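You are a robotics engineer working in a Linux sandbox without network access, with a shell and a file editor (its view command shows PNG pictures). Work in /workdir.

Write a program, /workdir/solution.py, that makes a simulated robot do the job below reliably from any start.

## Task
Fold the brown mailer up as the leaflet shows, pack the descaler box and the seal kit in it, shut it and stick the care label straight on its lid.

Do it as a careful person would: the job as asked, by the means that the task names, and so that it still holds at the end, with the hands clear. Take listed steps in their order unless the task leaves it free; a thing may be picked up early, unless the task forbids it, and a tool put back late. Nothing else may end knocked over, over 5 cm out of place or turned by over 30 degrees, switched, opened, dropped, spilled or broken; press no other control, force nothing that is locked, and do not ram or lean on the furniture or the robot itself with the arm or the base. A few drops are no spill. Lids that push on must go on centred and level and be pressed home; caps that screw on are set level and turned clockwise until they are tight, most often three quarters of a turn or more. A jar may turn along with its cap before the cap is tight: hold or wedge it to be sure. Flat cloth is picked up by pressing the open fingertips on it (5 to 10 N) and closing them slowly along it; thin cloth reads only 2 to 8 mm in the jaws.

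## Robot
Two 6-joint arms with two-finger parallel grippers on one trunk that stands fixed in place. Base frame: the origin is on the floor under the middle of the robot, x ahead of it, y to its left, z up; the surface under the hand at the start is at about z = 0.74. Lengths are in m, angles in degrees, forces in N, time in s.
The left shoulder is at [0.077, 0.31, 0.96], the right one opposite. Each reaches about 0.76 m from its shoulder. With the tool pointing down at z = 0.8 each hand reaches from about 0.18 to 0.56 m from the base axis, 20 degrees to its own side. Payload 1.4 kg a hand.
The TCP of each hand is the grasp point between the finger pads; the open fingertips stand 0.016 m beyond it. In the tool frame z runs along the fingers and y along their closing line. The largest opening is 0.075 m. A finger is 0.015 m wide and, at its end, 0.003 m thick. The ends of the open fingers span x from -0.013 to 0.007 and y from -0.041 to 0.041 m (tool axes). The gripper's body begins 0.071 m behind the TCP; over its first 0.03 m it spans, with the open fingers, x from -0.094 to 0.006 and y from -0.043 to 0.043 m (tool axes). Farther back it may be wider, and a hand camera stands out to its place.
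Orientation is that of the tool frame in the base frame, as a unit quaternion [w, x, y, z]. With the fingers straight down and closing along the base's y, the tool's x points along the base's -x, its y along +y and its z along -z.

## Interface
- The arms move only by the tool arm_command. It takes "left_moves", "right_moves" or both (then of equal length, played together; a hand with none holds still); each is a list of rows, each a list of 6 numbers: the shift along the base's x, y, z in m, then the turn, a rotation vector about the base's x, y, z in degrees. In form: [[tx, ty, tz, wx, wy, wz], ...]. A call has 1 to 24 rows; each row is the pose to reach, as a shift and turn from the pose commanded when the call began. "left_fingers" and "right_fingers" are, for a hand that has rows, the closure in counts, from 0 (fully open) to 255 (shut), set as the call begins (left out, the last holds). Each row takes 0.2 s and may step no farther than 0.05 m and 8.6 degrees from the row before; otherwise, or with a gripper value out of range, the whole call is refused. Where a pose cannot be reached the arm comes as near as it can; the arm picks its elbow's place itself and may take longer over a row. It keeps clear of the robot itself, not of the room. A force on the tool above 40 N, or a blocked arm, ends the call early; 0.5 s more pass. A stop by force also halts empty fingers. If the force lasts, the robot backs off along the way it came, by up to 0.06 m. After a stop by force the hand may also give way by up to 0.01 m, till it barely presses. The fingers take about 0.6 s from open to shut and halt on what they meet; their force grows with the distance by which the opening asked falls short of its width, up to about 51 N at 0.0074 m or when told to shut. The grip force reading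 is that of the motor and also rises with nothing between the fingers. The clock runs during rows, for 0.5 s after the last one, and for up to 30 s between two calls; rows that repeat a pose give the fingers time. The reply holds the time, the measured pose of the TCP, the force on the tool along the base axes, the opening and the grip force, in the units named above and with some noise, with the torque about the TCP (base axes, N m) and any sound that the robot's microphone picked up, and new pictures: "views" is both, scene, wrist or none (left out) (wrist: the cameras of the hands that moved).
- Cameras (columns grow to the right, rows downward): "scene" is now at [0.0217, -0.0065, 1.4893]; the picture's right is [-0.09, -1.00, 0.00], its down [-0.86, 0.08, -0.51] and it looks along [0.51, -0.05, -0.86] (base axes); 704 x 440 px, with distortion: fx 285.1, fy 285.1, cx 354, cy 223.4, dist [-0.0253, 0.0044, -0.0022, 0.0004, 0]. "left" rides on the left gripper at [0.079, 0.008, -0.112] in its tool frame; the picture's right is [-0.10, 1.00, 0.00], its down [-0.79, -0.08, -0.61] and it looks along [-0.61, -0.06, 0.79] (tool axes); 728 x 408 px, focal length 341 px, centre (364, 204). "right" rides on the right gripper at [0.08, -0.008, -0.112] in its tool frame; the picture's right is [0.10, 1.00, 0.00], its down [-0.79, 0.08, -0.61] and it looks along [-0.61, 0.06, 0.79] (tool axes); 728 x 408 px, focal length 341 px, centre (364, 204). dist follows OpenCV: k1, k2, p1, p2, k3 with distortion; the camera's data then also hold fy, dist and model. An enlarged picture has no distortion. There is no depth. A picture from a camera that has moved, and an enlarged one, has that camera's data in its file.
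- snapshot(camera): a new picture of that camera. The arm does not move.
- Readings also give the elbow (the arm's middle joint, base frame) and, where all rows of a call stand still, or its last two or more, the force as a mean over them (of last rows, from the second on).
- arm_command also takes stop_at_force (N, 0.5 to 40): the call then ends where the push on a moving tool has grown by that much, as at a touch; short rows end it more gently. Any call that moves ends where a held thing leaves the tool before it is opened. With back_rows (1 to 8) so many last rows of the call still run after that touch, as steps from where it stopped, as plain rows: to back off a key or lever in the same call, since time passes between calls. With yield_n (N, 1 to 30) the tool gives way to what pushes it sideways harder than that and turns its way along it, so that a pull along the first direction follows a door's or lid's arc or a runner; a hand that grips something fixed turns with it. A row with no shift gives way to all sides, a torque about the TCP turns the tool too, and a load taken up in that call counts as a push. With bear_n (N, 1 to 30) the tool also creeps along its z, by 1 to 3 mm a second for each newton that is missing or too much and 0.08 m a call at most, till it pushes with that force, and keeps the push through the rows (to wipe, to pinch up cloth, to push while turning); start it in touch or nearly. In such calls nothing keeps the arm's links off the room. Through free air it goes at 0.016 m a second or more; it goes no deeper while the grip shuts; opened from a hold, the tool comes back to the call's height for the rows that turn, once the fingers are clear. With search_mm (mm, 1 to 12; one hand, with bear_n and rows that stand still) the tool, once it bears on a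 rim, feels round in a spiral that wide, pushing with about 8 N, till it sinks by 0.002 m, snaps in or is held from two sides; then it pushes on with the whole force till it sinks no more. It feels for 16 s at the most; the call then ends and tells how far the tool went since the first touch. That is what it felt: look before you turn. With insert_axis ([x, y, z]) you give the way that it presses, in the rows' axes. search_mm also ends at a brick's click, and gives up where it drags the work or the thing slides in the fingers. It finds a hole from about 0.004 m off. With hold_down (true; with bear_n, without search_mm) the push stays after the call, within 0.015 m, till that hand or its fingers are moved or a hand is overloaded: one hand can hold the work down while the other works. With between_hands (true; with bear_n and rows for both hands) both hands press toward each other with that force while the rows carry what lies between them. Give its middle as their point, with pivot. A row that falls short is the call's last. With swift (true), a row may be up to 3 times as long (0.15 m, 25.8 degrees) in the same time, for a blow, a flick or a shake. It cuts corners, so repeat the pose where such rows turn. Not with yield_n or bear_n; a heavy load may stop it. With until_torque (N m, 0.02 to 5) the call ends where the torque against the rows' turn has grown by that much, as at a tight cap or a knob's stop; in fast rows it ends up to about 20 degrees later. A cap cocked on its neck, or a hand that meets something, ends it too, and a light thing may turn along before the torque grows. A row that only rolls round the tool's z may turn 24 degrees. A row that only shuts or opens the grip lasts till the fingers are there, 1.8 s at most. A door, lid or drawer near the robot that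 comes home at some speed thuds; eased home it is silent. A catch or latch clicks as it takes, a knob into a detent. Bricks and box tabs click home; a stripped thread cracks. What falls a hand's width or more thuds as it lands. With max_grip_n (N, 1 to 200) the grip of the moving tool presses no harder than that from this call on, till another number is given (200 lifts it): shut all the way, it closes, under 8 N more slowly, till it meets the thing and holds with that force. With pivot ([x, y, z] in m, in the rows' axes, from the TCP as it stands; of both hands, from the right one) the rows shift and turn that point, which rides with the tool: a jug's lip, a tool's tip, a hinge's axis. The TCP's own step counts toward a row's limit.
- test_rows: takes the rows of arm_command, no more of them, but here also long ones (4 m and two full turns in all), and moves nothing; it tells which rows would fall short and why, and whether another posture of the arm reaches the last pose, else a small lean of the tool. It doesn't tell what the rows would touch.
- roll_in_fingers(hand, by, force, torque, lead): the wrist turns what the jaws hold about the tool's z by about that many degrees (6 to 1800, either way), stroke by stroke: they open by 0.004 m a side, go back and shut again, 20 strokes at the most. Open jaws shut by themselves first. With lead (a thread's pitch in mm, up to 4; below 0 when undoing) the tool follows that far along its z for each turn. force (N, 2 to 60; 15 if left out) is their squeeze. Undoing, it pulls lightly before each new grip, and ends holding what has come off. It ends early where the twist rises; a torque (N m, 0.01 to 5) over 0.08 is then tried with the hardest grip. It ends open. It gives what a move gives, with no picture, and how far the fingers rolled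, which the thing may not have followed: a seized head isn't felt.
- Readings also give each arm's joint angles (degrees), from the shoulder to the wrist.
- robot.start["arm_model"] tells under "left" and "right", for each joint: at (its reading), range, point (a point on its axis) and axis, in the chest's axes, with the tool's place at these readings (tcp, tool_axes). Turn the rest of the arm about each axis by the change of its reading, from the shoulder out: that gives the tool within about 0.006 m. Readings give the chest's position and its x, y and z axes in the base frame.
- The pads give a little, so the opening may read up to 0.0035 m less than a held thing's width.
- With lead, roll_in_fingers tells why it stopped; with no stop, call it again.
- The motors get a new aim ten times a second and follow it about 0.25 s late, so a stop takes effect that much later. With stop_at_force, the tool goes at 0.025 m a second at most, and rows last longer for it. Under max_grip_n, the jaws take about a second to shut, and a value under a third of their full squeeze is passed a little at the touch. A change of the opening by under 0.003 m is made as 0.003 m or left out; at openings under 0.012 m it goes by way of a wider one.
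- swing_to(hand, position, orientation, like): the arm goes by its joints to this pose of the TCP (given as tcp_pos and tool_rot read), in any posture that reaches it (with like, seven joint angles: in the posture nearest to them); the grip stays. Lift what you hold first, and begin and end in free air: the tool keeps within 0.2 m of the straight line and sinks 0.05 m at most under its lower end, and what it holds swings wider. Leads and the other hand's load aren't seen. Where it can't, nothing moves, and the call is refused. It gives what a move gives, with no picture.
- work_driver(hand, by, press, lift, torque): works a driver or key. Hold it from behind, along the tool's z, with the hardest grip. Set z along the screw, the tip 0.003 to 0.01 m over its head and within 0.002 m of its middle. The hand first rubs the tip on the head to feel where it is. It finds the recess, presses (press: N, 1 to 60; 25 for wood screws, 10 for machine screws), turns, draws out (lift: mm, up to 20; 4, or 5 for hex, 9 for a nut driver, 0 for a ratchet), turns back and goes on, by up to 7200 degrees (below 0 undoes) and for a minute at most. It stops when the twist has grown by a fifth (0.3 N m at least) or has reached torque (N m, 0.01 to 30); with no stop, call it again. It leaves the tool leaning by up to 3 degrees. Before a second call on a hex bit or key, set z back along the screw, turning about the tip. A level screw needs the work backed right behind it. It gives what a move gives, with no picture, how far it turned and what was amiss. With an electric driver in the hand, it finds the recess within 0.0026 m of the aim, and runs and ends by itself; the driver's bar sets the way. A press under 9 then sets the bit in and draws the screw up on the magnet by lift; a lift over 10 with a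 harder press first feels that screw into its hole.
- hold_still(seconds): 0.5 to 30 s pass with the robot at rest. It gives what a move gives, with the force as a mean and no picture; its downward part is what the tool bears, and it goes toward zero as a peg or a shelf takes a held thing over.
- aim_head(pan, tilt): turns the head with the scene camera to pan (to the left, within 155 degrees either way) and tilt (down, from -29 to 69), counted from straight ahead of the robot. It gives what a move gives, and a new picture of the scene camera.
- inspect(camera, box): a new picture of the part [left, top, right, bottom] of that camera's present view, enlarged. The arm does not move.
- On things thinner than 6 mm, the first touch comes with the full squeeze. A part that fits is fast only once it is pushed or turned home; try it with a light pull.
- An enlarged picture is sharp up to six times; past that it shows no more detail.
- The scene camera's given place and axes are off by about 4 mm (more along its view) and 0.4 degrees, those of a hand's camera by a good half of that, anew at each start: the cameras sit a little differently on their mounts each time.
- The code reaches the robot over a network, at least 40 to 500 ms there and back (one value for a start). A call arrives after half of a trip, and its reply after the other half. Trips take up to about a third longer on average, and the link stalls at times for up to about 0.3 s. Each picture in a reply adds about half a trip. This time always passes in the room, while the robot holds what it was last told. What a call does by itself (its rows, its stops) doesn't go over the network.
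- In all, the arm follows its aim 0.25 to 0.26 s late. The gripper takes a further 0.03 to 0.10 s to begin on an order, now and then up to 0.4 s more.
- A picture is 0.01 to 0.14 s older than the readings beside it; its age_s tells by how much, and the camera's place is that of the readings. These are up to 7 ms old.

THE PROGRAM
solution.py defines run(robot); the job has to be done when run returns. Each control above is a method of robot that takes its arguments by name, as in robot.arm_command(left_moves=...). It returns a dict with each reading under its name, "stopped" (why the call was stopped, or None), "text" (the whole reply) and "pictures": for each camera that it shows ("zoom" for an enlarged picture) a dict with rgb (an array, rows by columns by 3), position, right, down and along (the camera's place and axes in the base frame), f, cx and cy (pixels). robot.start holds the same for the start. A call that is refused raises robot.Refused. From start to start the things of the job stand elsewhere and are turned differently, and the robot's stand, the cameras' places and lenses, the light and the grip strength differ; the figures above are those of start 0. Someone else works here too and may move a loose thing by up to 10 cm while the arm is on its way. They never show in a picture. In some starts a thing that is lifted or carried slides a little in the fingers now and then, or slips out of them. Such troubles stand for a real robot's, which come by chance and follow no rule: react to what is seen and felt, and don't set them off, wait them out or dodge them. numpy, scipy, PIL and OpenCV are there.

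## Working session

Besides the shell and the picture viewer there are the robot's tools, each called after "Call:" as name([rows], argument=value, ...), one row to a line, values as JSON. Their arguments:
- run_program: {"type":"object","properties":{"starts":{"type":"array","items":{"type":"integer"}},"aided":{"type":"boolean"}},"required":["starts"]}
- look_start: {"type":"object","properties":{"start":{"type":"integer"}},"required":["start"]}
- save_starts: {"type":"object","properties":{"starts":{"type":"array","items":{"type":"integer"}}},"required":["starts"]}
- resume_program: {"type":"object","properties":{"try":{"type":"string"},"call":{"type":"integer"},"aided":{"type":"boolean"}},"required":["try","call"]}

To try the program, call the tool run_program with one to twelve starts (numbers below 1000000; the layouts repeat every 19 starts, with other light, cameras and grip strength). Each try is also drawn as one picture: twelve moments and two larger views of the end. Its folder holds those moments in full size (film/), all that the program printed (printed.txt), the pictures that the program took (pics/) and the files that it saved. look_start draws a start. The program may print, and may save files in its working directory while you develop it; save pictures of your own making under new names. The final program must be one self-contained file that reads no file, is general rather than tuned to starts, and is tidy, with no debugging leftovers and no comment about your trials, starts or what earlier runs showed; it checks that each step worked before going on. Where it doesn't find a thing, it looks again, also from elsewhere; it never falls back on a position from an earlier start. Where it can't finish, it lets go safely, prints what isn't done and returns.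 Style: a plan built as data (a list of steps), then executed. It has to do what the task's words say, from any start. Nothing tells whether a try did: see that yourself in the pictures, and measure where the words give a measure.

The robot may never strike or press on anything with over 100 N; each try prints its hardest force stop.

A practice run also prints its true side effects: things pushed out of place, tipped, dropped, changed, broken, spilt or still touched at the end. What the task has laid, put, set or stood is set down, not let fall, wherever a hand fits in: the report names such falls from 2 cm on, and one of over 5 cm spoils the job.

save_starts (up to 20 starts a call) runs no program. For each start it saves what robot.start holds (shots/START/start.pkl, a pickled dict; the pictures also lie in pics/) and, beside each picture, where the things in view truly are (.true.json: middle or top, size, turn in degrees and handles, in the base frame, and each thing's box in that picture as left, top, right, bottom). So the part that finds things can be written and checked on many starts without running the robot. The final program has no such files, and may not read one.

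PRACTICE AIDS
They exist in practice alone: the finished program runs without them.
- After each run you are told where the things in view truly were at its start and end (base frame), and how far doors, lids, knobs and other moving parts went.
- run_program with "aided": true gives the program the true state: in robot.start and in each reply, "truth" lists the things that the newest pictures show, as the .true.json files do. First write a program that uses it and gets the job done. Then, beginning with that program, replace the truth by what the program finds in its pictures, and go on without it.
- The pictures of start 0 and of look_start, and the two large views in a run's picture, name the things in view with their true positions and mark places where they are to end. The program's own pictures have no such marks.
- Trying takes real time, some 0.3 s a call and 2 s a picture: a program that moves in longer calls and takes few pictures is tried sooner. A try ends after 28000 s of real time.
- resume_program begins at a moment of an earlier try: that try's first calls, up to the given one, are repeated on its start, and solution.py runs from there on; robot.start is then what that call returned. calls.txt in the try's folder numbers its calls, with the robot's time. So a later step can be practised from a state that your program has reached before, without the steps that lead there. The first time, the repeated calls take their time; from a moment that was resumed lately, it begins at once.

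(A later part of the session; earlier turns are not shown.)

View /workdir/scratch/v1.png

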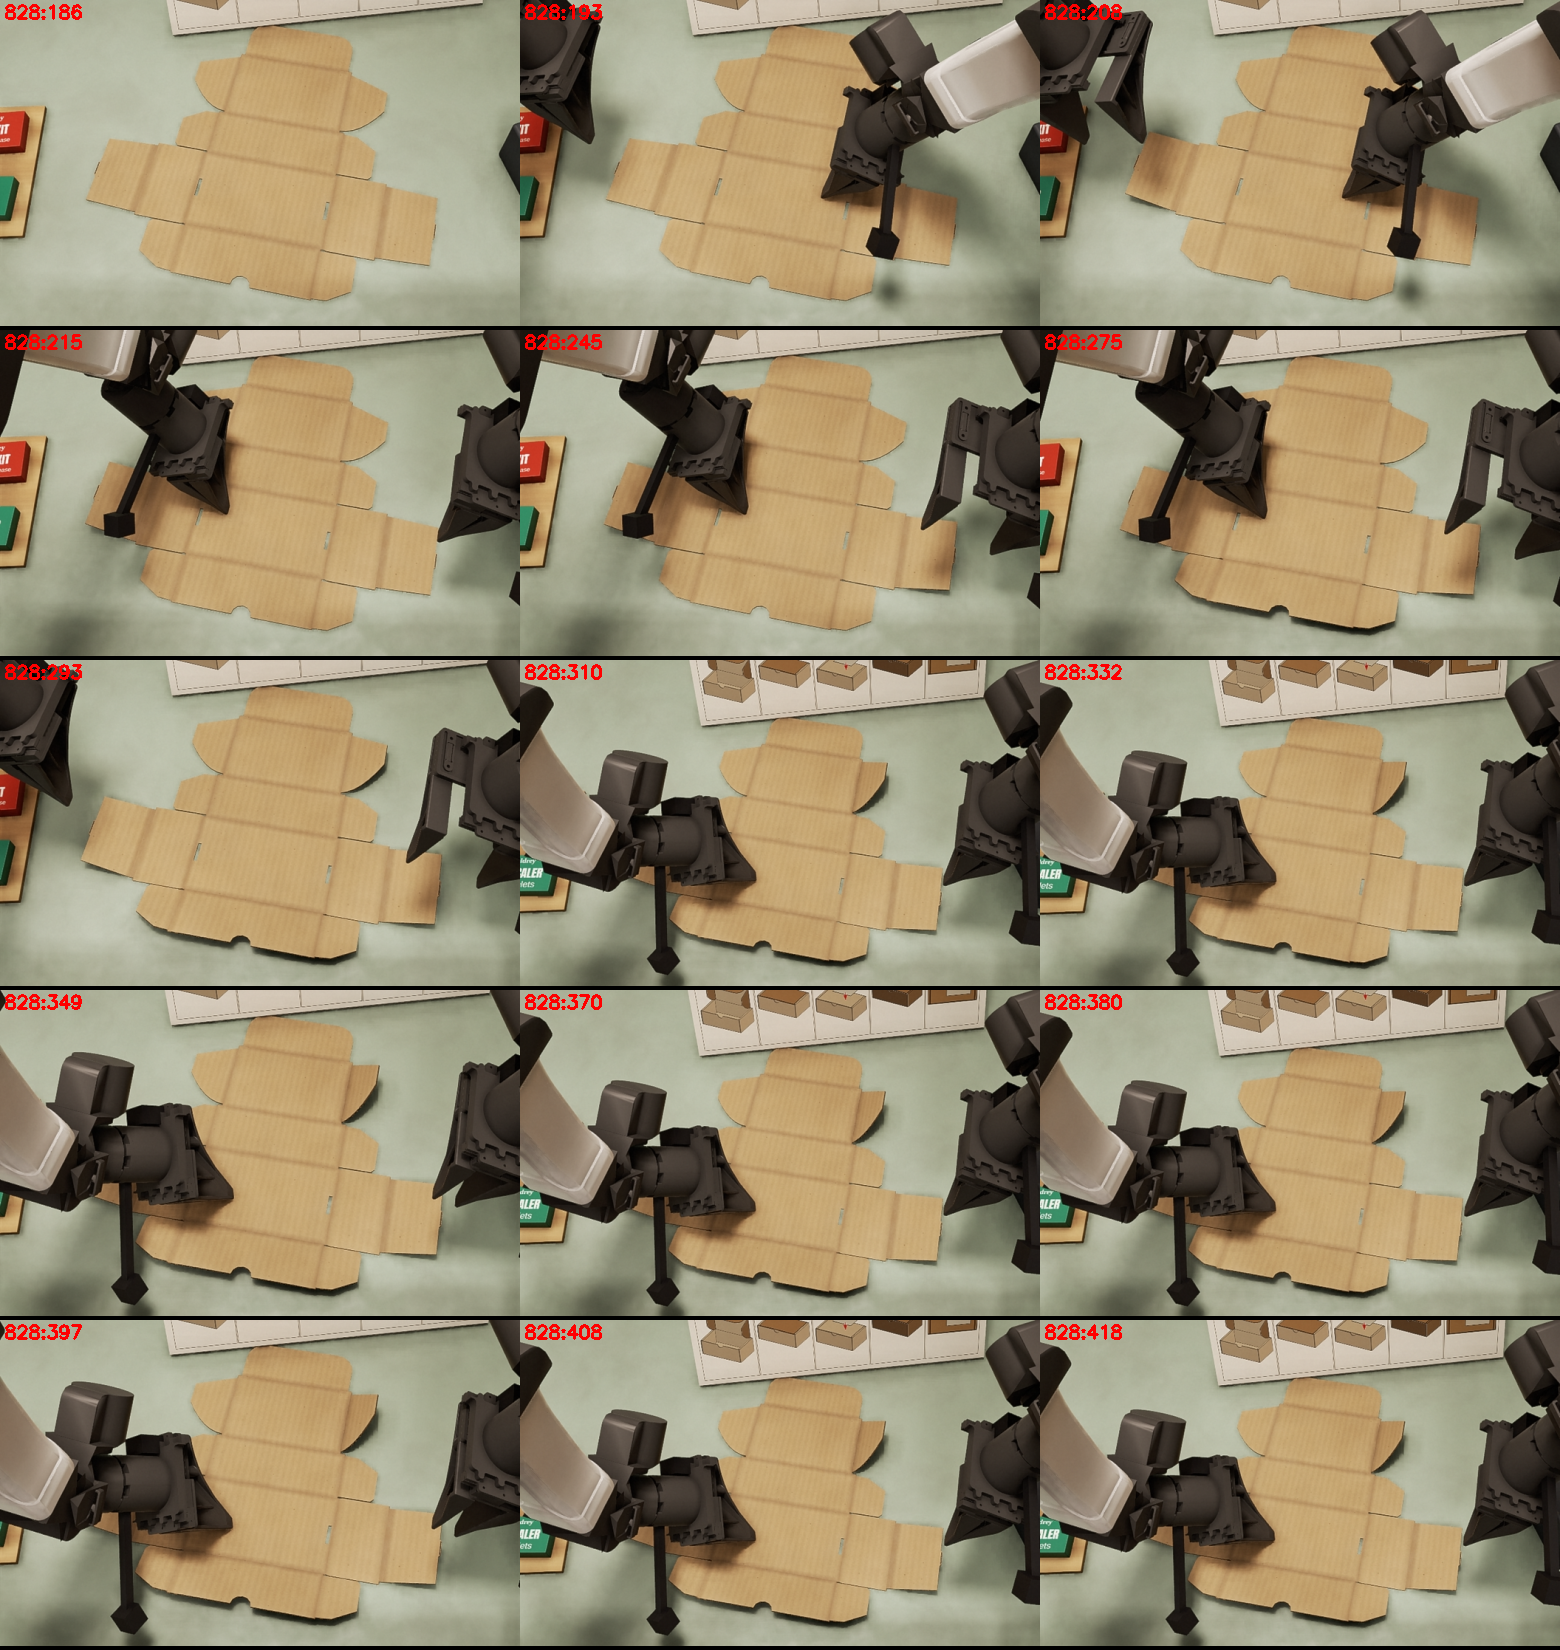

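```bash
cd /workdir; sed -n '300,530p' src/g_job.py
```

```text
            if self.rig.clicks > clicks:
                break
            self.release()
        self.rig.play(leave_side_wall(side), self.frame)
        if self.rig.clicks == clicks:
            raise Trouble("its tab does not click into the floor")
        self.locked.update(["front wall", "back wall"], (part(name, side) for name in SIDE_WALL))
        self.angles = {**self.angles, **dict.fromkeys(self.locked, 90)}
        self.look()

    def rolled_walls(self):
        return sum(part("outer wall", side) in self.locked for side in HAND)

    def shut(self, side):
        """Shuts the lid, and feels by the pressing finger that nothing holds it up."""
        self.hold(-side, ON_WALL_TOP)
        self.rig.play(shut_lid(side), self.frame)
        self.lift_holder()
        for push in (5, 16):
            self.rig.play(press_lid(side, push), self.frame)
            if shut := self.rig.height_over_aim(side) < 4.5:
                break
        self.rig.play(leave_lid(side), self.frame)
        self.look({"lid": Aim(85, 90, 100), "tuck flap": Aim(72, 90, 200)})
        if not shut or self.angles["lid"] < 83 or self.angles["tuck flap"] < 72:
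            raise Trouble("the lid does not stay shut")

    # Packing

    def lies_in_tray(self, name):
        """Where one of the goods lies in the tray, in the mailer's frame, if it does."""
        view = self.close_up(self.frame, self.angles)
        front_wall = dict(zip(PANELS, mailer_faces(self.frame, self.angles)))["front wall"]
        found = find_goods(view, self.table, PINKNESS[name], self.frame.origin + 2 * HALF_CARD * Z, 70,
                           hidden=cv2.dilate(cover(view, [front_wall]), np.ones((7, 7))))
        return self.frame.into(found.frame.origin) if found.share > .25 else None

    def pack(self, name, u):
        self.release()
        for _ in range(5):
            if self.frame.gap_to(self.placed) > 20:
                self.slide(self.stages)
            grasp = self.pick_up(name)
            if not grasp:
                continue
            if grasp.lean > -20:
                # Only a leaning hand fits in before the lid, so the goods go first to where the hand can lean.
                self.rig.go_and_play(set_goods_down(LEFT, 0, grasp.lean), self.room.free_spot(self.rig.arms, self.frame, grasp.lean))
                continue
            try:
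                self.rig.play(bring_goods(LEFT, u), self.frame)
                self.rig.play(put_goods(LEFT, u), self.frame)
            except Trouble:
                self.park(LEFT)
                self.rig.go_and_play(set_goods_down(LEFT, grasp.bottom, grasp.lean), grasp.frame)
                raise
            self.look()
            if self.lies_in_tray(name) is not None:
                return
        raise Trouble(f"the {name} could not be put into the tray")

    def pick_up(self, name):
        """Returns where and how the left hand took one of the goods, if it has got hold of it."""
        def awkwardness(frame, lean):
            return self.room.hand_strain(self.rig.arms, take_goods(LEFT, BOARD.height, lean), frame, True) + lean / 20

        self.park(LEFT)
        goods = self.seek_goods(name)
        frame, lean = min(((goods.shifted(0, 0, way), lean) for way in (90, -90) for lean in (-33, -27, -21, -8, 0, 8)),
                          key=lambda choice: awkwardness(*choice))
        self.rig.go_and_play([move(LEFT, [over_goods(100, lean), over_goods(45, lean)], 66)], frame)
        found = find_goods(self.hand_view(LEFT), self.table, PINKNESS[name], frame.origin + BOARD.height * Z, 40, 6)
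        if found.share < .4 or np.linalg.norm(found.frame.origin - frame.origin) > 25:
            return None
        frame = Frame(*found.frame.origin[:2], frame.yaw + wrap(found.frame.yaw + 90 - frame.yaw, 180))
        bottom = BOARD.height * (found.bottom > 2)
        self.rig.play(take_goods(LEFT, bottom, lean), frame)
        return self.rig.opening(LEFT) > 40 and Grasp(frame, bottom, lean)

    def square_goods(self):
        """Goods that lie close to a side wall would stop the lid's wing."""
        for name in PINKNESS:
            for _ in range(3):
                place = self.lies_in_tray(name)
                if place is None:
                    raise Trouble(f"the {name} is not in the tray")
                if abs(place[0]) < 35:
                    break
                self.rig.play(nudge_goods(LEFT if place[0] > 0 else RIGHT), self.frame)
                self.look()

    # Labelling

    def stick_label(self):
        self.release()
        self.park()
        for _ in range(5):
            if self.label_on_lid():
                return
            label = self.seek("care label", lambda view: find_label(view, self.table), .65)
            grip, place = self.room.label_grip_and_place(self.rig.arms, label, self.frame, self.label_grips)
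            self.label_grips.append(grip)
            if self.frame.gap_to(place) > 8:
                self.rig.go_and_play(carrying(self.frame, place), self.frame)
                self.frame = place
                self.park()
                self.look()
            if self.peel_label(grip, label):
                self.rig.go_and_play(grip.lay(LABEL_ON_LID), self.frame)
            self.park(RIGHT)
        raise Trouble("the label could not be taken off its feeder")

    def peel_label(self, grip, label):
        self.rig.go_and_play(grip.approach(FEEDER.height * Z), label)
        found = refind_label(self.hand_view(RIGHT), label, FEEDER.height, 5)
        if found.share < .45 or found.frame.gap_to(label) > 20:
            self.rig.play([move(RIGHT, [140])], label)
            return False
        self.rig.play(grip.peel(found.bottom * Z), found.frame)
        left = refind_label(self.hand_view(RIGHT), found.frame, found.bottom, 1)
        return left.share < .5 or left.frame.gap_to(found.frame) > 10

    def label_on_lid(self):
        """How the label lies on the lid, in the mailer's frame, if it does."""
        self.look()
        found = refind_label(self.close_up(self.frame, self.angles), self.frame.shifted(*LABEL_ON_LID[:2]), LABEL_ON_LID[2], .1)
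        place = self.frame.into(found.frame.origin)[:2]
        return found.share > .4 and (np.abs(place) < (70, 45)).all() and Frame(*place, found.frame.yaw - self.frame.yaw)

    def press_label(self):
        label = self.label_on_lid()
        if label:
            self.rig.play(press_label(LEFT, label.origin + LABEL_ON_LID[2] * Z), self.frame)
            label = self.label_on_lid()
        if not label or abs(label.yaw) > 6 or (np.abs(label.origin[:2]) > (35, 22)).any():
            raise Trouble("the label does not lie straight on the lid")


SIDE_WALL = ("front ear", "back ear", "outer wall", "wall top", "inner wall")
Step = namedtuple("Step", "task action arguments moves", defaults=((), []))
Aim = namedtuple("Aim", "least usual most")


def folding(task, side, script, hold, aims):
    """A fold by one hand; aims give the least, the usual and the greatest angle for the creases that move."""
    aims = {name if name in PANELS else part(name, side): Aim(*aim) for name, aim in aims.items()}
    return Step(task, Job.fold, (side, script, hold, aims), script(side) + hold_down(-side, hold))


def rolling(task, side):
    return Step(task, Job.roll, (side,), roll_side_wall(side) + hold_down(-side, IN_TRAY))


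def packing(task, name, u):
    return Step(task, Job.pack, (name, u), put_goods(LEFT, u))


def stage(rim, steps):
    """What these steps take up on the table, and every pose that they take the hands through."""
    return Stage(rim, {side: poses_of([each for step in steps for each in step.moves], side) for side in HAND})


ANY = (-90, 0, 200)
RAISING = [
    folding("pry up the left side flap", LEFT, pry_side, ON_FLOOR, {"inner wall": (8, 14, 40)}),
    folding("pry up the right side flap", RIGHT, pry_side, ON_FLOOR, {"inner wall": (8, 14, 40)}),
    folding("pry up the front wall", RIGHT, pry_front, ON_FLOOR, {"front wall": (8, 16, 40)}),
    folding("pry up the right lid wing", RIGHT, pry_wing, ON_FLOOR, {"lid wing": (8, 14, 40)}),
    folding("raise the lid", RIGHT, raise_lid, BEFORE_LID, {"back wall": (22, 34, 60)}),
    folding("fold up the back wall", RIGHT, crease_back_wall, ON_OUTER_WALL,
            {"back wall": (65, 90, 110), "lid": ANY, "lid wing": (-90, 27, 90), "left back ear": (-90, -15, 90), "right back ear": (-90, -15, 90)}),
    folding("straighten the right lid wing", RIGHT, straighten_wing, ON_OUTER_WALL, {"lid wing": (-25, -8, 8), "back wall": (50, 90, 110), "lid": ANY}),
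]
WALLING = [
    folding("fold up the front wall", RIGHT, crease_front_wall, ON_OUTER_WALL, {"front wall": (70, 90, 110), "left front ear": (-90, -20, 90), "right front ear": (-90, -20, 90)}),
    folding("fold in the right back ear", RIGHT, fold_back_ear, ON_OUTER_WALL, {"back ear": (70, 95, 130), "back wall": (50, 78, 110)}),
    folding("fold in the right front ear", RIGHT, fold_front_ear, ON_OUTER_WALL, {"front ear": (70, 95, 130), "front wall": (50, 84, 110)}),
    folding("fold in the left back ear", LEFT, fold_back_ear, ON_OUTER_WALL, {"back ear": (70, 95, 130), "back wall": (50, 78, 110)}),
    folding("fold in the left front ear", LEFT, fold_front_ear, ON_OUTER_WALL, {"front ear": (70, 95, 130), "front wall": (50, 84, 110)}),
    folding("set the back wall upright", LEFT, right_back_wall, ON_OUTER_WALL, {"back wall": (50, 87, 110), "lid": ANY}),
    rolling("roll the left side wall", LEFT),
    rolling("roll the right side wall", RIGHT),
]
CLOSING = [
    packing("pack the descaler box", "descaler box", -28),
    packing("pack the seal kit", "seal kit", 28),
    Step("square the goods in the tray", Job.square_goods),
    folding("turn the left lid wing forward", LEFT, start_wing, ON_WALL_TOP, {"lid wing": (22, 54, 125), "lid": ANY}),
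    folding("fold in the left lid wing", LEFT, fold_wing, ON_WALL_TOP, {"lid wing": (80, 97, 125), "lid": ANY}),
    folding("turn the right lid wing forward", RIGHT, start_wing, ON_WALL_TOP, {"lid wing": (22, 54, 125), "lid": ANY}),
    folding("fold in the right lid wing", RIGHT, fold_wing, ON_WALL_TOP, {"lid wing": (80, 97, 125), "lid": ANY}),
    folding("crease the tuck flap", RIGHT, crease_tuck_flap, ON_WALL_TOP, {"tuck flap": (20, 44, 90), "lid": ANY}),
    Step("shut the lid", Job.shut, (RIGHT,), shut_lid(RIGHT) + press_lid(RIGHT, 0) + leave_lid(RIGHT) + hold_down(LEFT, ON_WALL_TOP)),
]
STAGES = [stage(BLANK_RIM, RAISING), stage(LID_UP_RIM, WALLING), stage(TRAY_RIM, CLOSING)]
PLAN = [
    Step("find the blank", Job.survey),
    Step("true up the scene camera", Job.true_up_scene_camera),
    Step("measure the arms roughly", Job.calibrate, (4,)),
    Step("clear the board out of the way", Job.shove_board, (STAGES[1:2],)),
    Step("slide the blank to where both hands reach it", Job.slide, (STAGES,)),
    Step("measure the arms", Job.calibrate, (8,)),
    Step("bring the hands to the blank", Job.take_places),
    *RAISING,
    Step("make room for folding the walls", Job.slide, (STAGES[1:],)),
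    *WALLING,
    Step("make room for packing and shutting", Job.slide, (STAGES[2:],)),
    *CLOSING,
    Step("stick the label on the lid", Job.stick_label),
    Step("press the label on", Job.press_label),
    Step("take the hands away", Job.park),
]


def run(robot):
    job = Job(robot)
    for number, step in enumerate(PLAN):
        try:
            job.attempt(step)
        except (Trouble, ValueError, cv2.error) as trouble:
            with suppress(Trouble):
                job.back_off()
            print(f"Stopped, as {trouble}. Not done: {'; '.join(step.task for step in PLAN[number:])}.")
            return
    print("The mailer is folded, packed, shut and labelled.")
```

```bash
cd /workdir; sed -n '1,215p' src/e_moves.py
```

```text
# ---------------------------------------------------------------- hand movements, in the mailer's frame

LID_HINGE, LID_DEPTH, WING_HINGE = vec(0, 46, 58.5), 90.2, vec(72.8, 46, 58.5)


def resting(yaw=0):
    """Beside the mailer, clear of it however it is folded."""
    return Way((190, -20, 115), aim(yaw, 22))


def against(point, normal, tool, force):
    """The closed fingers lying against a face of the card and pushing along its normal."""
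    return Way(point - normal * ((BLADE @ tool.T @ normal).max() + HALF_CARD), tool, force * normal)


def look_up(table, value):
    """Interpolates the rows of a table by its first column."""
    keys, *columns = vec(*table).T
    return [np.interp(value, keys, column) for column in columns]


# Fingers that sink in by more than a hold's "give" have slipped off their place.
Hold = namedtuple("Hold", "at lean tilt force give", defaults=(np.inf,))
ON_FLOOR = Hold((45, 15, 3), 0, 30, 24)
BEFORE_LID = Hold((35, -12, 3), -25, 40, 24)
ON_OUTER_WALL = Hold((126, 0, 3), 0, 30, 24)
IN_TRAY = Hold((20, -17, 3), -22, 20, 15)
ON_WALL_TOP = Hold((78.7, -12, 60.5), -20, 30, 10, 2.5)


def hold_down(side, hold):
    (u, v, z), tool = hold.at, aim(0, hold.tilt, hold.lean)
    descent = [Way((u, v, height), tool) for height in (95, z + 8, z + 5, z + 2, z, z)]
    return [move(side, [Way((140, -20, 110), tool), *descent, Way(hold.at, tool, -hold.force * Z)], 0)]


def let_go(side, hold):
    return [move(side, [hold.at[2] + 1, 95, Way((140, -20, 110), aim(0, hold.tilt, hold.lean)), resting()])]


class Flap(namedtuple("Flap", "hinge outward length yaw lean")):
    """A flap that lies on the table and is raised by its free edge."""

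    def way(self, out, up, tilt=3, push_out=0, push_up=0, jaws=0):
        along_u, along_v, _ = self.outward
        tool = aim(self.yaw, tilt * along_u + self.lean * abs(along_v), tilt * along_v - self.lean * abs(along_u))
        return Way(self.hinge + out * self.outward + up * Z, tool, push_out * self.outward + push_up * Z,
                   (0, np.sign(tool[:, 1] @ self.outward) * jaws / 2))

    def pad(self, beyond, up, push_in=0, push_up=0):
        """The outer pad of the open hand, this far beyond the free edge."""
        return self.way(self.length + beyond, up, 3, -push_in, push_up, OPEN)

    def pad_on_arc(self, angle, push=4.5, beyond=0):
        return self.pad(self.length * (cos(angle) - 1) + beyond, self.length * sin(angle),
                        push * cos(angle), -push * sin(angle) / 2)

    def pry(self, side, most=45):
        """Bends the flap up with a pad on its edge, in three ever deeper bites, so that it stays off the table.

        The fingertip creeps up to the edge, for it rides up off the table when it slides fast.
        """
        pad, arc = self.pad, self.pad_on_arc
        landing = [pad(7, 2.5), pad(7, 0, 0, -3)]
        bite = move(side, [pad(7, 0, 0, -1.5), pad(0, 0, 4.5, -1.5)], step=.45)
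        rise = [arc(angle) for angle in (0, 2, 4, 6, 8, 11, 14, 18, 22, 26, *np.linspace(30, most, 4))]
        return [move(side, [pad(12, 80), pad(10, 15)], OPEN),
                move(side, [pad(8, 8)] + landing, step=5),
                bite,
                move(side, [arc(0), arc(2.5), arc(2.5), pad(1, 2.5)] + landing, step=2),
                bite,
                move(side, rise[:10], step=8),
                move(side, [arc(20, 2), arc(14, 1), arc(8, 0, 1), arc(5, 0, 5)] + landing, step=3),
                bite,
                move(side, rise, step=8, wait=2),
                move(side, [arc(36, 1.5), arc(28, 1), arc(20, 0), arc(12, 0, 2), arc(8, 0, 10)], step=3),
                move(side, [80])]

    def slip_under(self, side, z=4, depth=2, push=1):
        """Brings the closed fingers under the free edge."""
        return [move(side, [self.way(self.length + 10, 80, 14)], 0),
                move(side, [self.way(self.length + 10, z + 8, 14)]),
                move(side, [self.way(self.length + 8, z, 16), self.way(self.length - depth, z, 22, -push)], step=4)]

    def behind(self, angle, tilt=22, push_in=0, push=.7, depth=9):
        """The closed fingers behind the flap when it stands at this angle."""
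        slope = max(angle, 100 - tilt)
        height = HALF_CARD + self.length * sin(angle) - depth * sin(slope) - 2 * cos(slope) * (angle > 90)
        return self.way(self.length * cos(angle) - depth * cos(slope) + 2.5 * sin(slope), max(1, height), tilt,
                        -push * sin(angle) - push_in * cos(angle), push * cos(angle) - push_in * sin(angle))


SIDE_FLAP = Flap(vec(141, -15, 0), X, 58.6, 0, 0)
FRONT_FLAP = Flap(vec(50, -46, 0), -Y, 57.8, 90, 0)
WING_FLAP = Flap(vec(72.8, 158, 0), X, 49.7, 0, 15)


def pry_side(side):
    return SIDE_FLAP.pry(side, 50) + [move(side, [resting()])]


def pry_wing(side):
    return WING_FLAP.pry(side) + [move(side, [resting()])]


def pry_front(side):
    return [move(side, [resting(90)])] + FRONT_FLAP.pry(side) + [move(side, [resting(90), resting()])]


def lift_overhanging_front(side):
    """Where the front wall stands out over the table's edge, the fingers get under it at once."""
    rise, fall = ([FRONT_FLAP.behind(angle, push_in=push) for angle in angles]
                  for angles, push in ((range(10, 51, 8), 3.5), (range(42, 17, -8), .5)))
    return ([move(side, [resting(90), Way((120, -110, 100), aim(90, 0, -22))])] + FRONT_FLAP.slip_under(side, -7, 2, 3)
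            + [move(side, rise + fall, step=6), move(side, [FRONT_FLAP.way(75, 12, 22), 90, resting(90), resting()])])


def behind_lid(angle, radius, tilt=50, push=0, u=58, lean=0):
    """The closed fingers behind the lid, which stands in line with the back wall at this angle."""
    normal = vec(0, -sin(angle), cos(angle))
    on_lid = vec(u, 46 + radius * cos(angle), HALF_CARD + radius * sin(angle))
    return Way(on_lid - normal * (6 * sin(angle) + 2 * abs(cos(angle)) + HALF_CARD), aim(0, tilt, lean), push * normal)


def bearing_lid(angle, push=0):
    return behind_lid(angle, 105, push=push, u=62, lean=np.interp(angle, (15, 55), (-10, 0)))


def raising_lid(angle, push=.4):
    way = behind_lid(angle, np.interp(angle, (20, 70, 90, 120), (110, 105, 85, 50)),
                     np.interp(angle, (10, 40, 130, 150), (54, 50, 50, 45)), push,
                     np.interp(angle, (10, 45, 80), (75, 70, 58)), np.interp(angle, (20, 60), (-18, 0)))
    return way._replace(force=way.force + np.interp(angle, (30, 70), (-1.5, 0)) * X)


BESIDE_LID = [Way((125, 147, 55), aim(0, 50, -10)), Way((165, 120, 105), aim(0, 40))]


def raise_lid(side):
    """Gets under the lid by way of its wing, raises it with the back wall and lets it down again."""
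    wedge = [Way((u, 156, z), aim(0, tilt, -18), -push * X) for u, z, tilt, push in ((98, 5, 46, 0), (88, 4, 52, 1), (77, 4, 54, 1.5))]
    return WING_FLAP.slip_under(side) + [
        move(side, [WING_FLAP.behind(angle, angle + 6, 1, .4) for angle in (20, 26, 32)], step=8),
        move(side, wedge, step=5),
        move(side, [raising_lid(angle) for angle in (5, 10, 15, 20, 30, 40)], step=8),
        move(side, [raising_lid(angle) for angle in (50, 60, 70, 80, 85)], step=12),
        move(side, [bearing_lid(angle) for angle in range(75, 14, -10)], step=12),
        move(side, BESIDE_LID + [resting()])]


def crease_back_wall(side):
    """Folds the back wall far over, so that it springs back to upright."""
    return [move(side, BESIDE_LID[::-1] + [bearing_lid(15)], 0),
            move(side, [bearing_lid(angle, .2) for angle in range(25, 76, 10)]
                 + [raising_lid(angle) for angle in range(80, 131, 10)], step=12),
            move(side, [raising_lid(140, 1), raising_lid(150, 2), raising_lid(158, 3), raising_lid(165, 4)], step=10, wait=40),
            move(side, [behind_lid(angle, 48) for angle in range(150, 74, -10)], step=8),
            move(side, [Way((150, 75, 70), aim(0, 45)), Way((190, 60, 100), aim(0, 35)), resting()])]


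def straighten_wing(side):
    """Bends the pried wing back, out of the way of the side wall."""
    def pinch(angle, out=41, up=115):
        lid = turn(X, np.interp(angle, (-45, 10), (4, 0))) @ turn(Z, -angle)
        return Way(vec(72.8, 46, HALF_CARD) + lid @ (out, 0, up), lid @ aim(90, 17))

    return [move(side, [Way((170, -10, 170), aim(45, 22)), pinch(27, 55, 160)], 44),
            move(side, [pinch(27)]),
            move(side, [pinch(27)], 0, wait=3),
            move(side, [pinch(angle) for angle in np.linspace(27, -38, 9)], wait=15),
            move(side, [pinch(angle) for angle in np.linspace(-38, -8, 4)]),
            move(side, [pinch(-8)], 44, wait=2),
            move(side, [pinch(-8, 55, 165), Way((180, -10, 160), aim(60, 22)), resting()])]


def crease_front_wall(side):
    behind = FRONT_FLAP.behind
    return [move(side, [resting(90), Way((120, -110, 100), aim(90, 0, -22))])] + FRONT_FLAP.slip_under(side) + [
        move(side, [behind(angle, push_in=2) for angle in range(16, 65, 8)], step=8),
        move(side, [behind(angle) for angle in range(72, 137, 8)], step=8),
        move(side, [behind(144, push=1.5), behind(152, push=2.5), behind(160, push=3.5), behind(165, push=4)], step=8, wait=40),
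        move(side, [behind(angle, push=0) for angle in range(150, 69, -10)] + [90], step=8),
        move(side, [resting(90), resting()])]


def behind_ear(end, angle, postures, radius=32, push=.45):
    """The fingers behind an ear of the back (end 1) or front (-1) wall; postures: angle, height, yaw, tilt, lean."""
    height, *posture = look_up(postures, angle)
    on_ear = vec(78.4 + radius * cos(angle), end * (46 - radius * sin(angle)), height)
    return against(on_ear, vec(-sin(angle), -end * cos(angle), 0), aim(*posture), push)


def fold_back_ear(side):
    """Sweeps the ear in low down, where it does not jam, then higher up and far over."""
    low = (0, 7, 0, 40, 5), (34, 8, 0, 40, -5), (68, 9, 0, 45, -25), (100, 9, 0, 48, -28)
    high = ((34, 22, 0, 42, -12), (60, 22, 0, 46, -24), (90, 19, 10, 48, -30), (100, 18, 45, 45, -30),
            (112, 17, 80, 35, -28), (130, 15, 90, 5, -26), (165, 11, 90, 0, -28))
    back = (90, 6, 90, 5, -12), (120, 7, 90, 0, -20), (150, 10, 90, 0, -26)
    return [move(side, [Way(at, aim(0, 40, 5)) for at in ((160, 75, 90), (128, 74, 28))], 0),
            move(side, [Way((112, 72, 8), aim(0, 40, 5))]),
            move(side, [behind_ear(1, angle, low) for angle in np.linspace(-12, 104, 13)], wait=8),
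            move(side, [behind_ear(1, angle, low, push=0) for angle in range(90, 29, -15)]),
            move(side, [behind_ear(1, angle, high) for angle in range(30, 151, 10)]),
            move(side, [behind_ear(1, angle, high, push=.9) for angle in (158, 167)], wait=20),
            move(side, [behind_ear(1, angle, back, push=0) for angle in range(150, 104, -15)] + [Way((95, -4, 8), aim(90, 5, -10))]),
            move(side, [Way((110, -10, 40), aim(90, 5, -10)), Way((130, -15, 90), aim(90, 10, -5)), resting(90), resting()])]


def fold_front_ear(side):
    sweep = ((-10, 7, -55, 7, -10), (10, 8, -55, 7, -14), (30, 9, -48, 7, -20), (50, 10, -45, 9, -25),
             (90, 10, -45, 21, -26), (130, 8, -45, 35, -14), (150, 6, -42, 40, -6), (170, 6, -35, 35, 4))
    back = [(angle, 5, *posture) for angle, _, *posture in sweep]
    first, last = aim(-55, 7, -10), aim(-45, 21, -26)
    return [move(side, [Way((160, -70, 100), aim(-30, 10, -5)), Way((125, -80, 90), first)], 0),
            move(side, [Way((113, -76, 8), first)]),
```

```bash
cd /workdir; cat scratch/t_wp.py; cat src/z_dev.py | sed -n 1,129p; cat tools/L.py
```

```text
exec(open('/workdir/tools/L.py').read())
st=pickle.load(open(sorted(glob.glob('/workdir/shots/*/start.pkl'))[0],'rb')); arms={s:Arm(s,st) for s in HAND}
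R=sorted(pickle.load(open('scratch/rooms2.pkl','rb')),key=lambda o:(o[0]%19,-o[0])); seen={}; out={}
for s,r in R:
    if seen.get(s%19,0)>=(4 if s%19==11 else 1): continue
    seen[s%19]=seen.get(s%19,0)+1
    v=vw(r); f=Frame(*r['frame']); goods=[Frame(*g) for g in r['goods']]
    room=Room(v,r['table'],mailer_faces(f,{}),goods,r['label'] is not None and Frame(*r['label']))
    board=board_under(goods); edge=room.edge_to_shove(arms,board,f,STAGES[1:2])
    if edge: room=room.with_board_shifted(-SHOVE*edge.axes@X)
    o=[]
    for k in range(3):
        f,strain_=room.work_place(arms,STAGES[k:],f); o.append(f'{f.pose.round().astype(int)} {strain_:.1f}')
    print(s%19,s,'shove' if edge else '-',*o,flush=True)
# ---- development harness
import pickle, time, traceback, os
np.set_printoptions(precision=1, suppress=True, linewidth=200)
SHORT = lambda n: ''.join(w[0] for w in n.split()) if ' ' in n else n
DEV = dict(calls=0, looks=[], t0=time.time(), log=[], step='')
def T(rig): return {t['name']: t for t in rig.reply_any.get('truth') or []} if hasattr(rig, 'reply_any') else {}
_call = Rig.call
def call(self, name, **k):
    if time.time() - DEV.get('tl', 1e18) > 150: raise RuntimeError('CRAWL')
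    DEV['tl'] = time.time(); DEV['calls'] += 1; r = _call(self, name, **k); self.reply_any = {'truth': r.get('truth')} if name != 'test_rows' else getattr(self, 'reply_any', {})
    extra = name != 'test_rows' and [l for l in r.get('text', '').split('\n') if re.search('heard|short|reach|meet|leant|stopped in', l)]
    if name == 'test_rows' and 'would fall short' in r['text']: print(' (eased)', end='')
    if extra: print('   !', DEV['calls'], ' / '.join(extra)[:230])
    DEV['log'].append((DEV['calls'], DEV['step'], name, {a: b for a, b in k.items() if 'moves' not in a}, {a: b for a, b in r.items() if a not in ('pictures',)}, {s: self.arms[s].true_pose(self.read_joints(s)) for s in HAND}, {s: self.arms[s].true_pose(self.joints[s]) for s in HAND}))
    for t in r.get('truth') or []:
        if 'centre' in t and not t['name'].startswith('brown mailer ') and t['name'] in ('brown mailer', 'seal kit', 'descaler box', 'care label', 'care set board', 'label feeder'):
            c = np.array(t['centre']) * 1000; o = DEV.setdefault('where', {}).get(t['name']); DEV['where'][t['name']] = c; DEV.setdefault('first', {}).setdefault(t['name'], c); DEV.setdefault('last', {})[t['name']] = t
            near = min(np.linalg.norm(self.reading(s)[0] + TABLE_TOP - c) for s in HAND)
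            if o is not None and np.linalg.norm(c - o) > 8 and (t['name'] in ('care set board', 'label feeder') or near > 40) and not ('slide' in DEV['step'] and t['name'] == 'brown mailer' and name == 'arm_command' and len(k) > 3): DEV.setdefault('moved', []).append(f"#{DEV['calls']} {t['name']} {(c - o).round()} near {near:.0f} in {DEV['step']}")
    DEV.setdefault('angles', {}).update(true_angles(T(self)))
    return r
Rig.call = call
def true_angles(t):
    a = {n: t['brown mailer ' + n] for n in PANELS if 'brown mailer ' + n in t}
    return {n: v['now'] for n, v in a.items() if 'now' in v}
_fm = find_mailer
def find_mailer(view, table, on_table, balls, frame, expected, loose, locked):
    t0 = time.time(); out = _fm(view, table, on_table, balls, frame, expected, loose, locked); t = T(DEV['job'].rig); ta = DEV.get('angles', {}); m = t.get('brown mailer')
    e = vec(*(out[0].origin[:2] - np.array(m['centre'][:2]) * 1000), wrap(out[0].yaw - m['yaw'])) if m else None
    print(f"  #{DEV['calls']} {out[0].pose} e{e} s{out[2]:.2f}", ' '.join(f"{SHORT(n)}={out[1].get(n, 0):.0f}/{ta.get(n, np.nan):.0f}" for n in PANELS if n in loose or abs(ta.get(n, out[1].get(n, 0)) - out[1].get(n, 0)) > (13 if 'inner' in n or 'top' in n else 6)))
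    DEV['looks'].append(dict(call=DEV['calls'], step=DEV['step'], view=tuple(view), table=table, frame=frame.pose, expected=expected, former=dict(DEV['job'].angles), loose=loose, locked=set(locked), truth=t, out=(out[0].pose, out[1], out[2])))
    return out
_Room = Room.__init__
def room_init(self, view, table, mailer, goods, label):
    goods = list(goods); _Room(self, view, table, mailer, goods, label)
    DEV.setdefault('rooms', []).append(dict(view=tuple(view), table=table, frame=DEV['job'].frame.pose, goods=[g.pose for g in goods], label=label and label.pose, truth=T(DEV['job'].rig)))
Room.__init__ = room_init
_wp = Room.work_place
def work_place(self, arms, stages, now):
    g, least = _wp(self, arms, stages, now); print('  goal', g.pose, self.mailer_margins(stages[0].rim, g).round(), *(self.hand_margins(arms[s], stages[0].poses[s], g).round() for s in HAND), f'{least:.2f} now {self.work_strain(arms, stages, now):.2f}'); return g, least
def spy(cls, name, show):
    f = getattr(cls, name)
    def g(self, *a):
        r = f(self, *a); print(' ', name, show(r, *a)); return r
    setattr(cls, name, g)
spy(Job, 'lies_in_tray', lambda r, n: r); spy(Job, 'peel_label', lambda r, g, l: (r, tuple(g), l.pose))
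_hoa = Rig.height_over_aim
def hoa(self, side):
    r = _hoa(self, side)
    if self.state(side, AHEAD)[0][2] > 40: print(f' h{r:.1f}', end='')
    return r
Rig.height_over_aim = hoa
spy(Room, 'edge_to_shove', lambda r, *a: r and r.pose)
_rl = refind_label
def refind_label(view, frame, height, doubt):
    r = _rl(view, frame, height, doubt)
    if doubt != .1 or height != FEEDER.height: print('  label', frame.into(r.frame.origin), round(wrap(r.frame.yaw - frame.yaw), 1), round(r.bottom), round(r.share, 2))
    return r
Room.work_place = work_place
_sight = Arm.sight
def sight(self, view, joints, faces):
    before = self.true_pose(joints)[0]; b = self.true_view(view, joints); ok = _sight(self, view, joints, faces)
    if ok: s = self.sightings[-1]; a = self.true_view(view, joints); d = lambda v: np.linalg.norm(s.place + s.axes @ v.axes.T @ (before - v.place) - before); print(f' cal {d(b):.1f}>{d(a):.1f}', end='')
    else: print(' cal X', end='')
    return ok
Arm.sight = sight
_touch = Arm.touch
def touch(self, joints):
    low = lambda: (lambda p: (p[0] + (FINGERTIP + BLADE) @ p[1].T)[:, 2].min())(self.true_pose(joints)); a = low(); _touch(self, joints); print(f' touch {a:.1f}>{low():.1f}', end='')
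Arm.touch = touch
def plain(o):
    if isinstance(o, tuple) and hasattr(o, '_fields'): return ('NT', type(o).__name__, [plain(v) for v in o])
    if isinstance(o, (list, tuple)): return type(o)(plain(v) for v in o)
    if isinstance(o, dict): return {k: plain(v) for k, v in o.items()}
    if type(o).__name__ in ('Job', 'Rig', 'Arm', 'Room', 'Frame'): return ('OB', type(o).__name__, {k: plain(v) for k, v in o.__dict__.items() if k not in ('robot', 'reply')})
    return o
def unplain(o):
    if isinstance(o, tuple) and len(o) == 3 and isinstance(o[0], str) and o[0] == 'NT': return globals()[o[1]](*map(unplain, o[2]))
    if isinstance(o, tuple) and len(o) == 3 and isinstance(o[0], str) and o[0] == 'OB': c = globals()[o[1]]; x = c.__new__(c); x.__dict__.update(unplain(o[2])); return x
    if isinstance(o, (list, tuple)): return type(o)(unplain(v) for v in o)
    if isinstance(o, dict): return {k: unplain(v) for k, v in o.items()}
    return o
def tr(job, *names):
    t = T(job.rig); return ' '.join(f"{n[:4]} {job.frame.into(np.array(t[n]['centre']) * 1000 - TABLE_TOP).round()} y{wrap(t[n]['yaw'] - job.frame.yaw):.0f} t{t[n]['tilt']}" for n in names or ('seal kit', 'descaler box', 'care label') if n in t)
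def keep(job, tag, side=None, names=()):
    v = job.hand_view(side) if side else job.close_up(job.frame, job.angles); a = job.rig.arms[side or 1]
    pickle.dump(dict(view=tuple(v), truth=T(job.rig), frame=job.frame.pose, table=job.table, pose=a.true_pose(job.rig.read_joints(side or 1))), open(f'k_{tag}.pkl', 'wb'))
    print(' #', DEV['calls'], tag, tr(job, *names), 'w', round(job.rig.opening(-1), 1), round(job.rig.opening(1), 1))
def stepwise(job, moves, frame=None, tag=None, every=0):
    frame = frame or job.frame; n = 0
    for m in moves:
        (side, ways), = m.ways.items()
        for k, w in enumerate(ways):
            job.rig.play([m._replace(ways={side: [w]}, wait=m.wait * (k == len(ways) - 1))], frame); n += 1
            if every and n % every == 0: keep(job, f'{tag}{n}'); keep(job, f'{tag}{n}h', side)
_bo = Job.back_off
def back_off(self): DEV.setdefault('retries', []).append(f"{DEV['calls']} {DEV['step']}"); _bo(self)
Job.back_off = back_off
def dump(job, tag): pickle.dump((DEV['step'], DEV['calls'], plain(job)), open(f"{tag}_{DEV['calls']}.pkl", 'wb'))
def steps(job, first, last):
    for s in PLAN[[first in s.task for s in PLAN].index(True):[last in s.task for s in PLAN].index(True) + 1]:
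        DEV['step'] = s.task; print(s.task); s.action(job, *s.arguments)
def run(robot):
    first = 0
    if RESUME:
        task, DEV['calls'], job = pickle.load(open('/workdir/runs/' + RESUME, 'rb')); job = unplain(job); job.rig.robot, job.rig.reply = robot, robot.start
        first = [s.task for s in PLAN].index(FROM or task) + (not FROM)
        job.__dict__ = {**Job(robot).__dict__, **job.__dict__}; job.rig.__dict__ = {**Rig(robot).__dict__, **job.rig.__dict__}
    else: job = Job(robot)
    DEV['job'] = job; end = 'DONE'
    try:
        if 'experiment' in globals(): experiment(job); return
        for n, step in list(enumerate(PLAN))[first:]:
            DEV['step'] = step.task; print(f'\n[{n}] {step.task}', end=''); job.attempt(step)
            pickle.dump((step.task, DEV['calls'], plain(job)), open(f"s{n:02d}_{DEV['calls']}.pkl", 'wb'))
            if UNTIL and UNTIL in step.task: break
    except Trouble as e: end = f'TROUBLE in [{n}] {DEV["step"]}: {e}' if 'experiment' not in globals() else f'TROUBLE {e}'
    except Exception: end = 'CRASH ' + traceback.format_exc()[-700:]
    finally:
        pickle.dump((DEV['step'], DEV['calls'], plain(job)), open(f"end_{DEV['calls']}.pkl", 'wb'))
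        for l in DEV['looks'] + DEV.get('rooms', []): l['view'] = (cv2.imencode('.png', l['view'][0])[1],) + l['view'][1:]
        pickle.dump({k: DEV.get(k) for k in ('looks', 'rooms', 'log')}, open('dev.pkl', 'wb'))
        print('MOVED', *DEV.get('moved', []), sep='\n  ')
        L = DEV.get('last', {}); summary = ''
        if 'brown mailer' in L:
            m = L['brown mailer']; F = Frame(*np.array(m['centre'][:2]) * 1000, m['yaw'])
            summary = f'box {F.pose} ' + ' '.join(f"{n[:4]} {F.into(np.array(L[n]['centre']) * 1000 - TABLE_TOP).round()} y{wrap(L[n]['yaw'] - F.yaw):.0f} t{L[n]['tilt']}" for n in ('seal kit', 'descaler box', 'care label') if n in L)
            summary += ' ' + ' '.join(f'{SHORT(n)}={v:.0f}' for n, v in DEV['angles'].items() if abs(v - 90) > 3.5 and abs(v) > 2)
        print('\n' + '=' * PAD + '\n', end, 'calls', DEV['calls'], 'real', round(time.time() - DEV['t0']), 'sim', job.rig.reply['t'], 'clicks', job.rig.clicks, 'retries', DEV.get('retries', []), DEV.get('say', summary))
import pickle,sys,glob,os
src=''.join(open(f).read() for f in sorted(glob.glob('/workdir/src/[a-y]_*.py'))); exec(src)
np.set_printoptions(precision=1,suppress=True,linewidth=200)
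sys.path.insert(0,'/workdir/tools'); from montage import montage
def rundir(r):
    n,_,s=str(r).partition("."); return sorted(glob.glob(f"/workdir/runs/{int(n):03d}_start"+(s or "*")))[0]
def dev(r): return pickle.load(open(rundir(r)+'/dev.pkl','rb'))
def vw(l): return View(cv2.imdecode(l['view'][0],1),*l['view'][1:])
def draw(v,faces,col=(0,0,255),im=None):
    im=v.rgb[...,::-1].copy() if im is None else im
    for f in faces: cv2.polylines(im,[np.int32((v.project(f)-.5)*8)],True,col,1,cv2.LINE_AA,3)
    return im
def tang(t): return {n:t['brown mailer '+n]['now'] for n in PANELS if 'now' in t.get('brown mailer '+n,{})}
_z=open('/workdir/src/z_dev.py').read(); exec(_z[_z.index('def plain'):_z.index('def tr(')])
def endjob(r): return unplain(pickle.load(open(glob.glob(rundir(r)+'/end_*.pkl')[0],'rb'))[2])
def joints(arm,side,moves,F):
    p=poses_of(moves,side); return arm.joints_for(F.out(p.tcp),F.axes@p.tool)
def picv(r,n):
    import json; from PIL import Image
    f=glob.glob(rundir(r)+f'/pics/{n:03d}_*.png')[0]; d=json.load(open(f[:-3]+'json')); d['rgb']=np.array(Image.open(f).convert('RGB')); return View.of(d)
```

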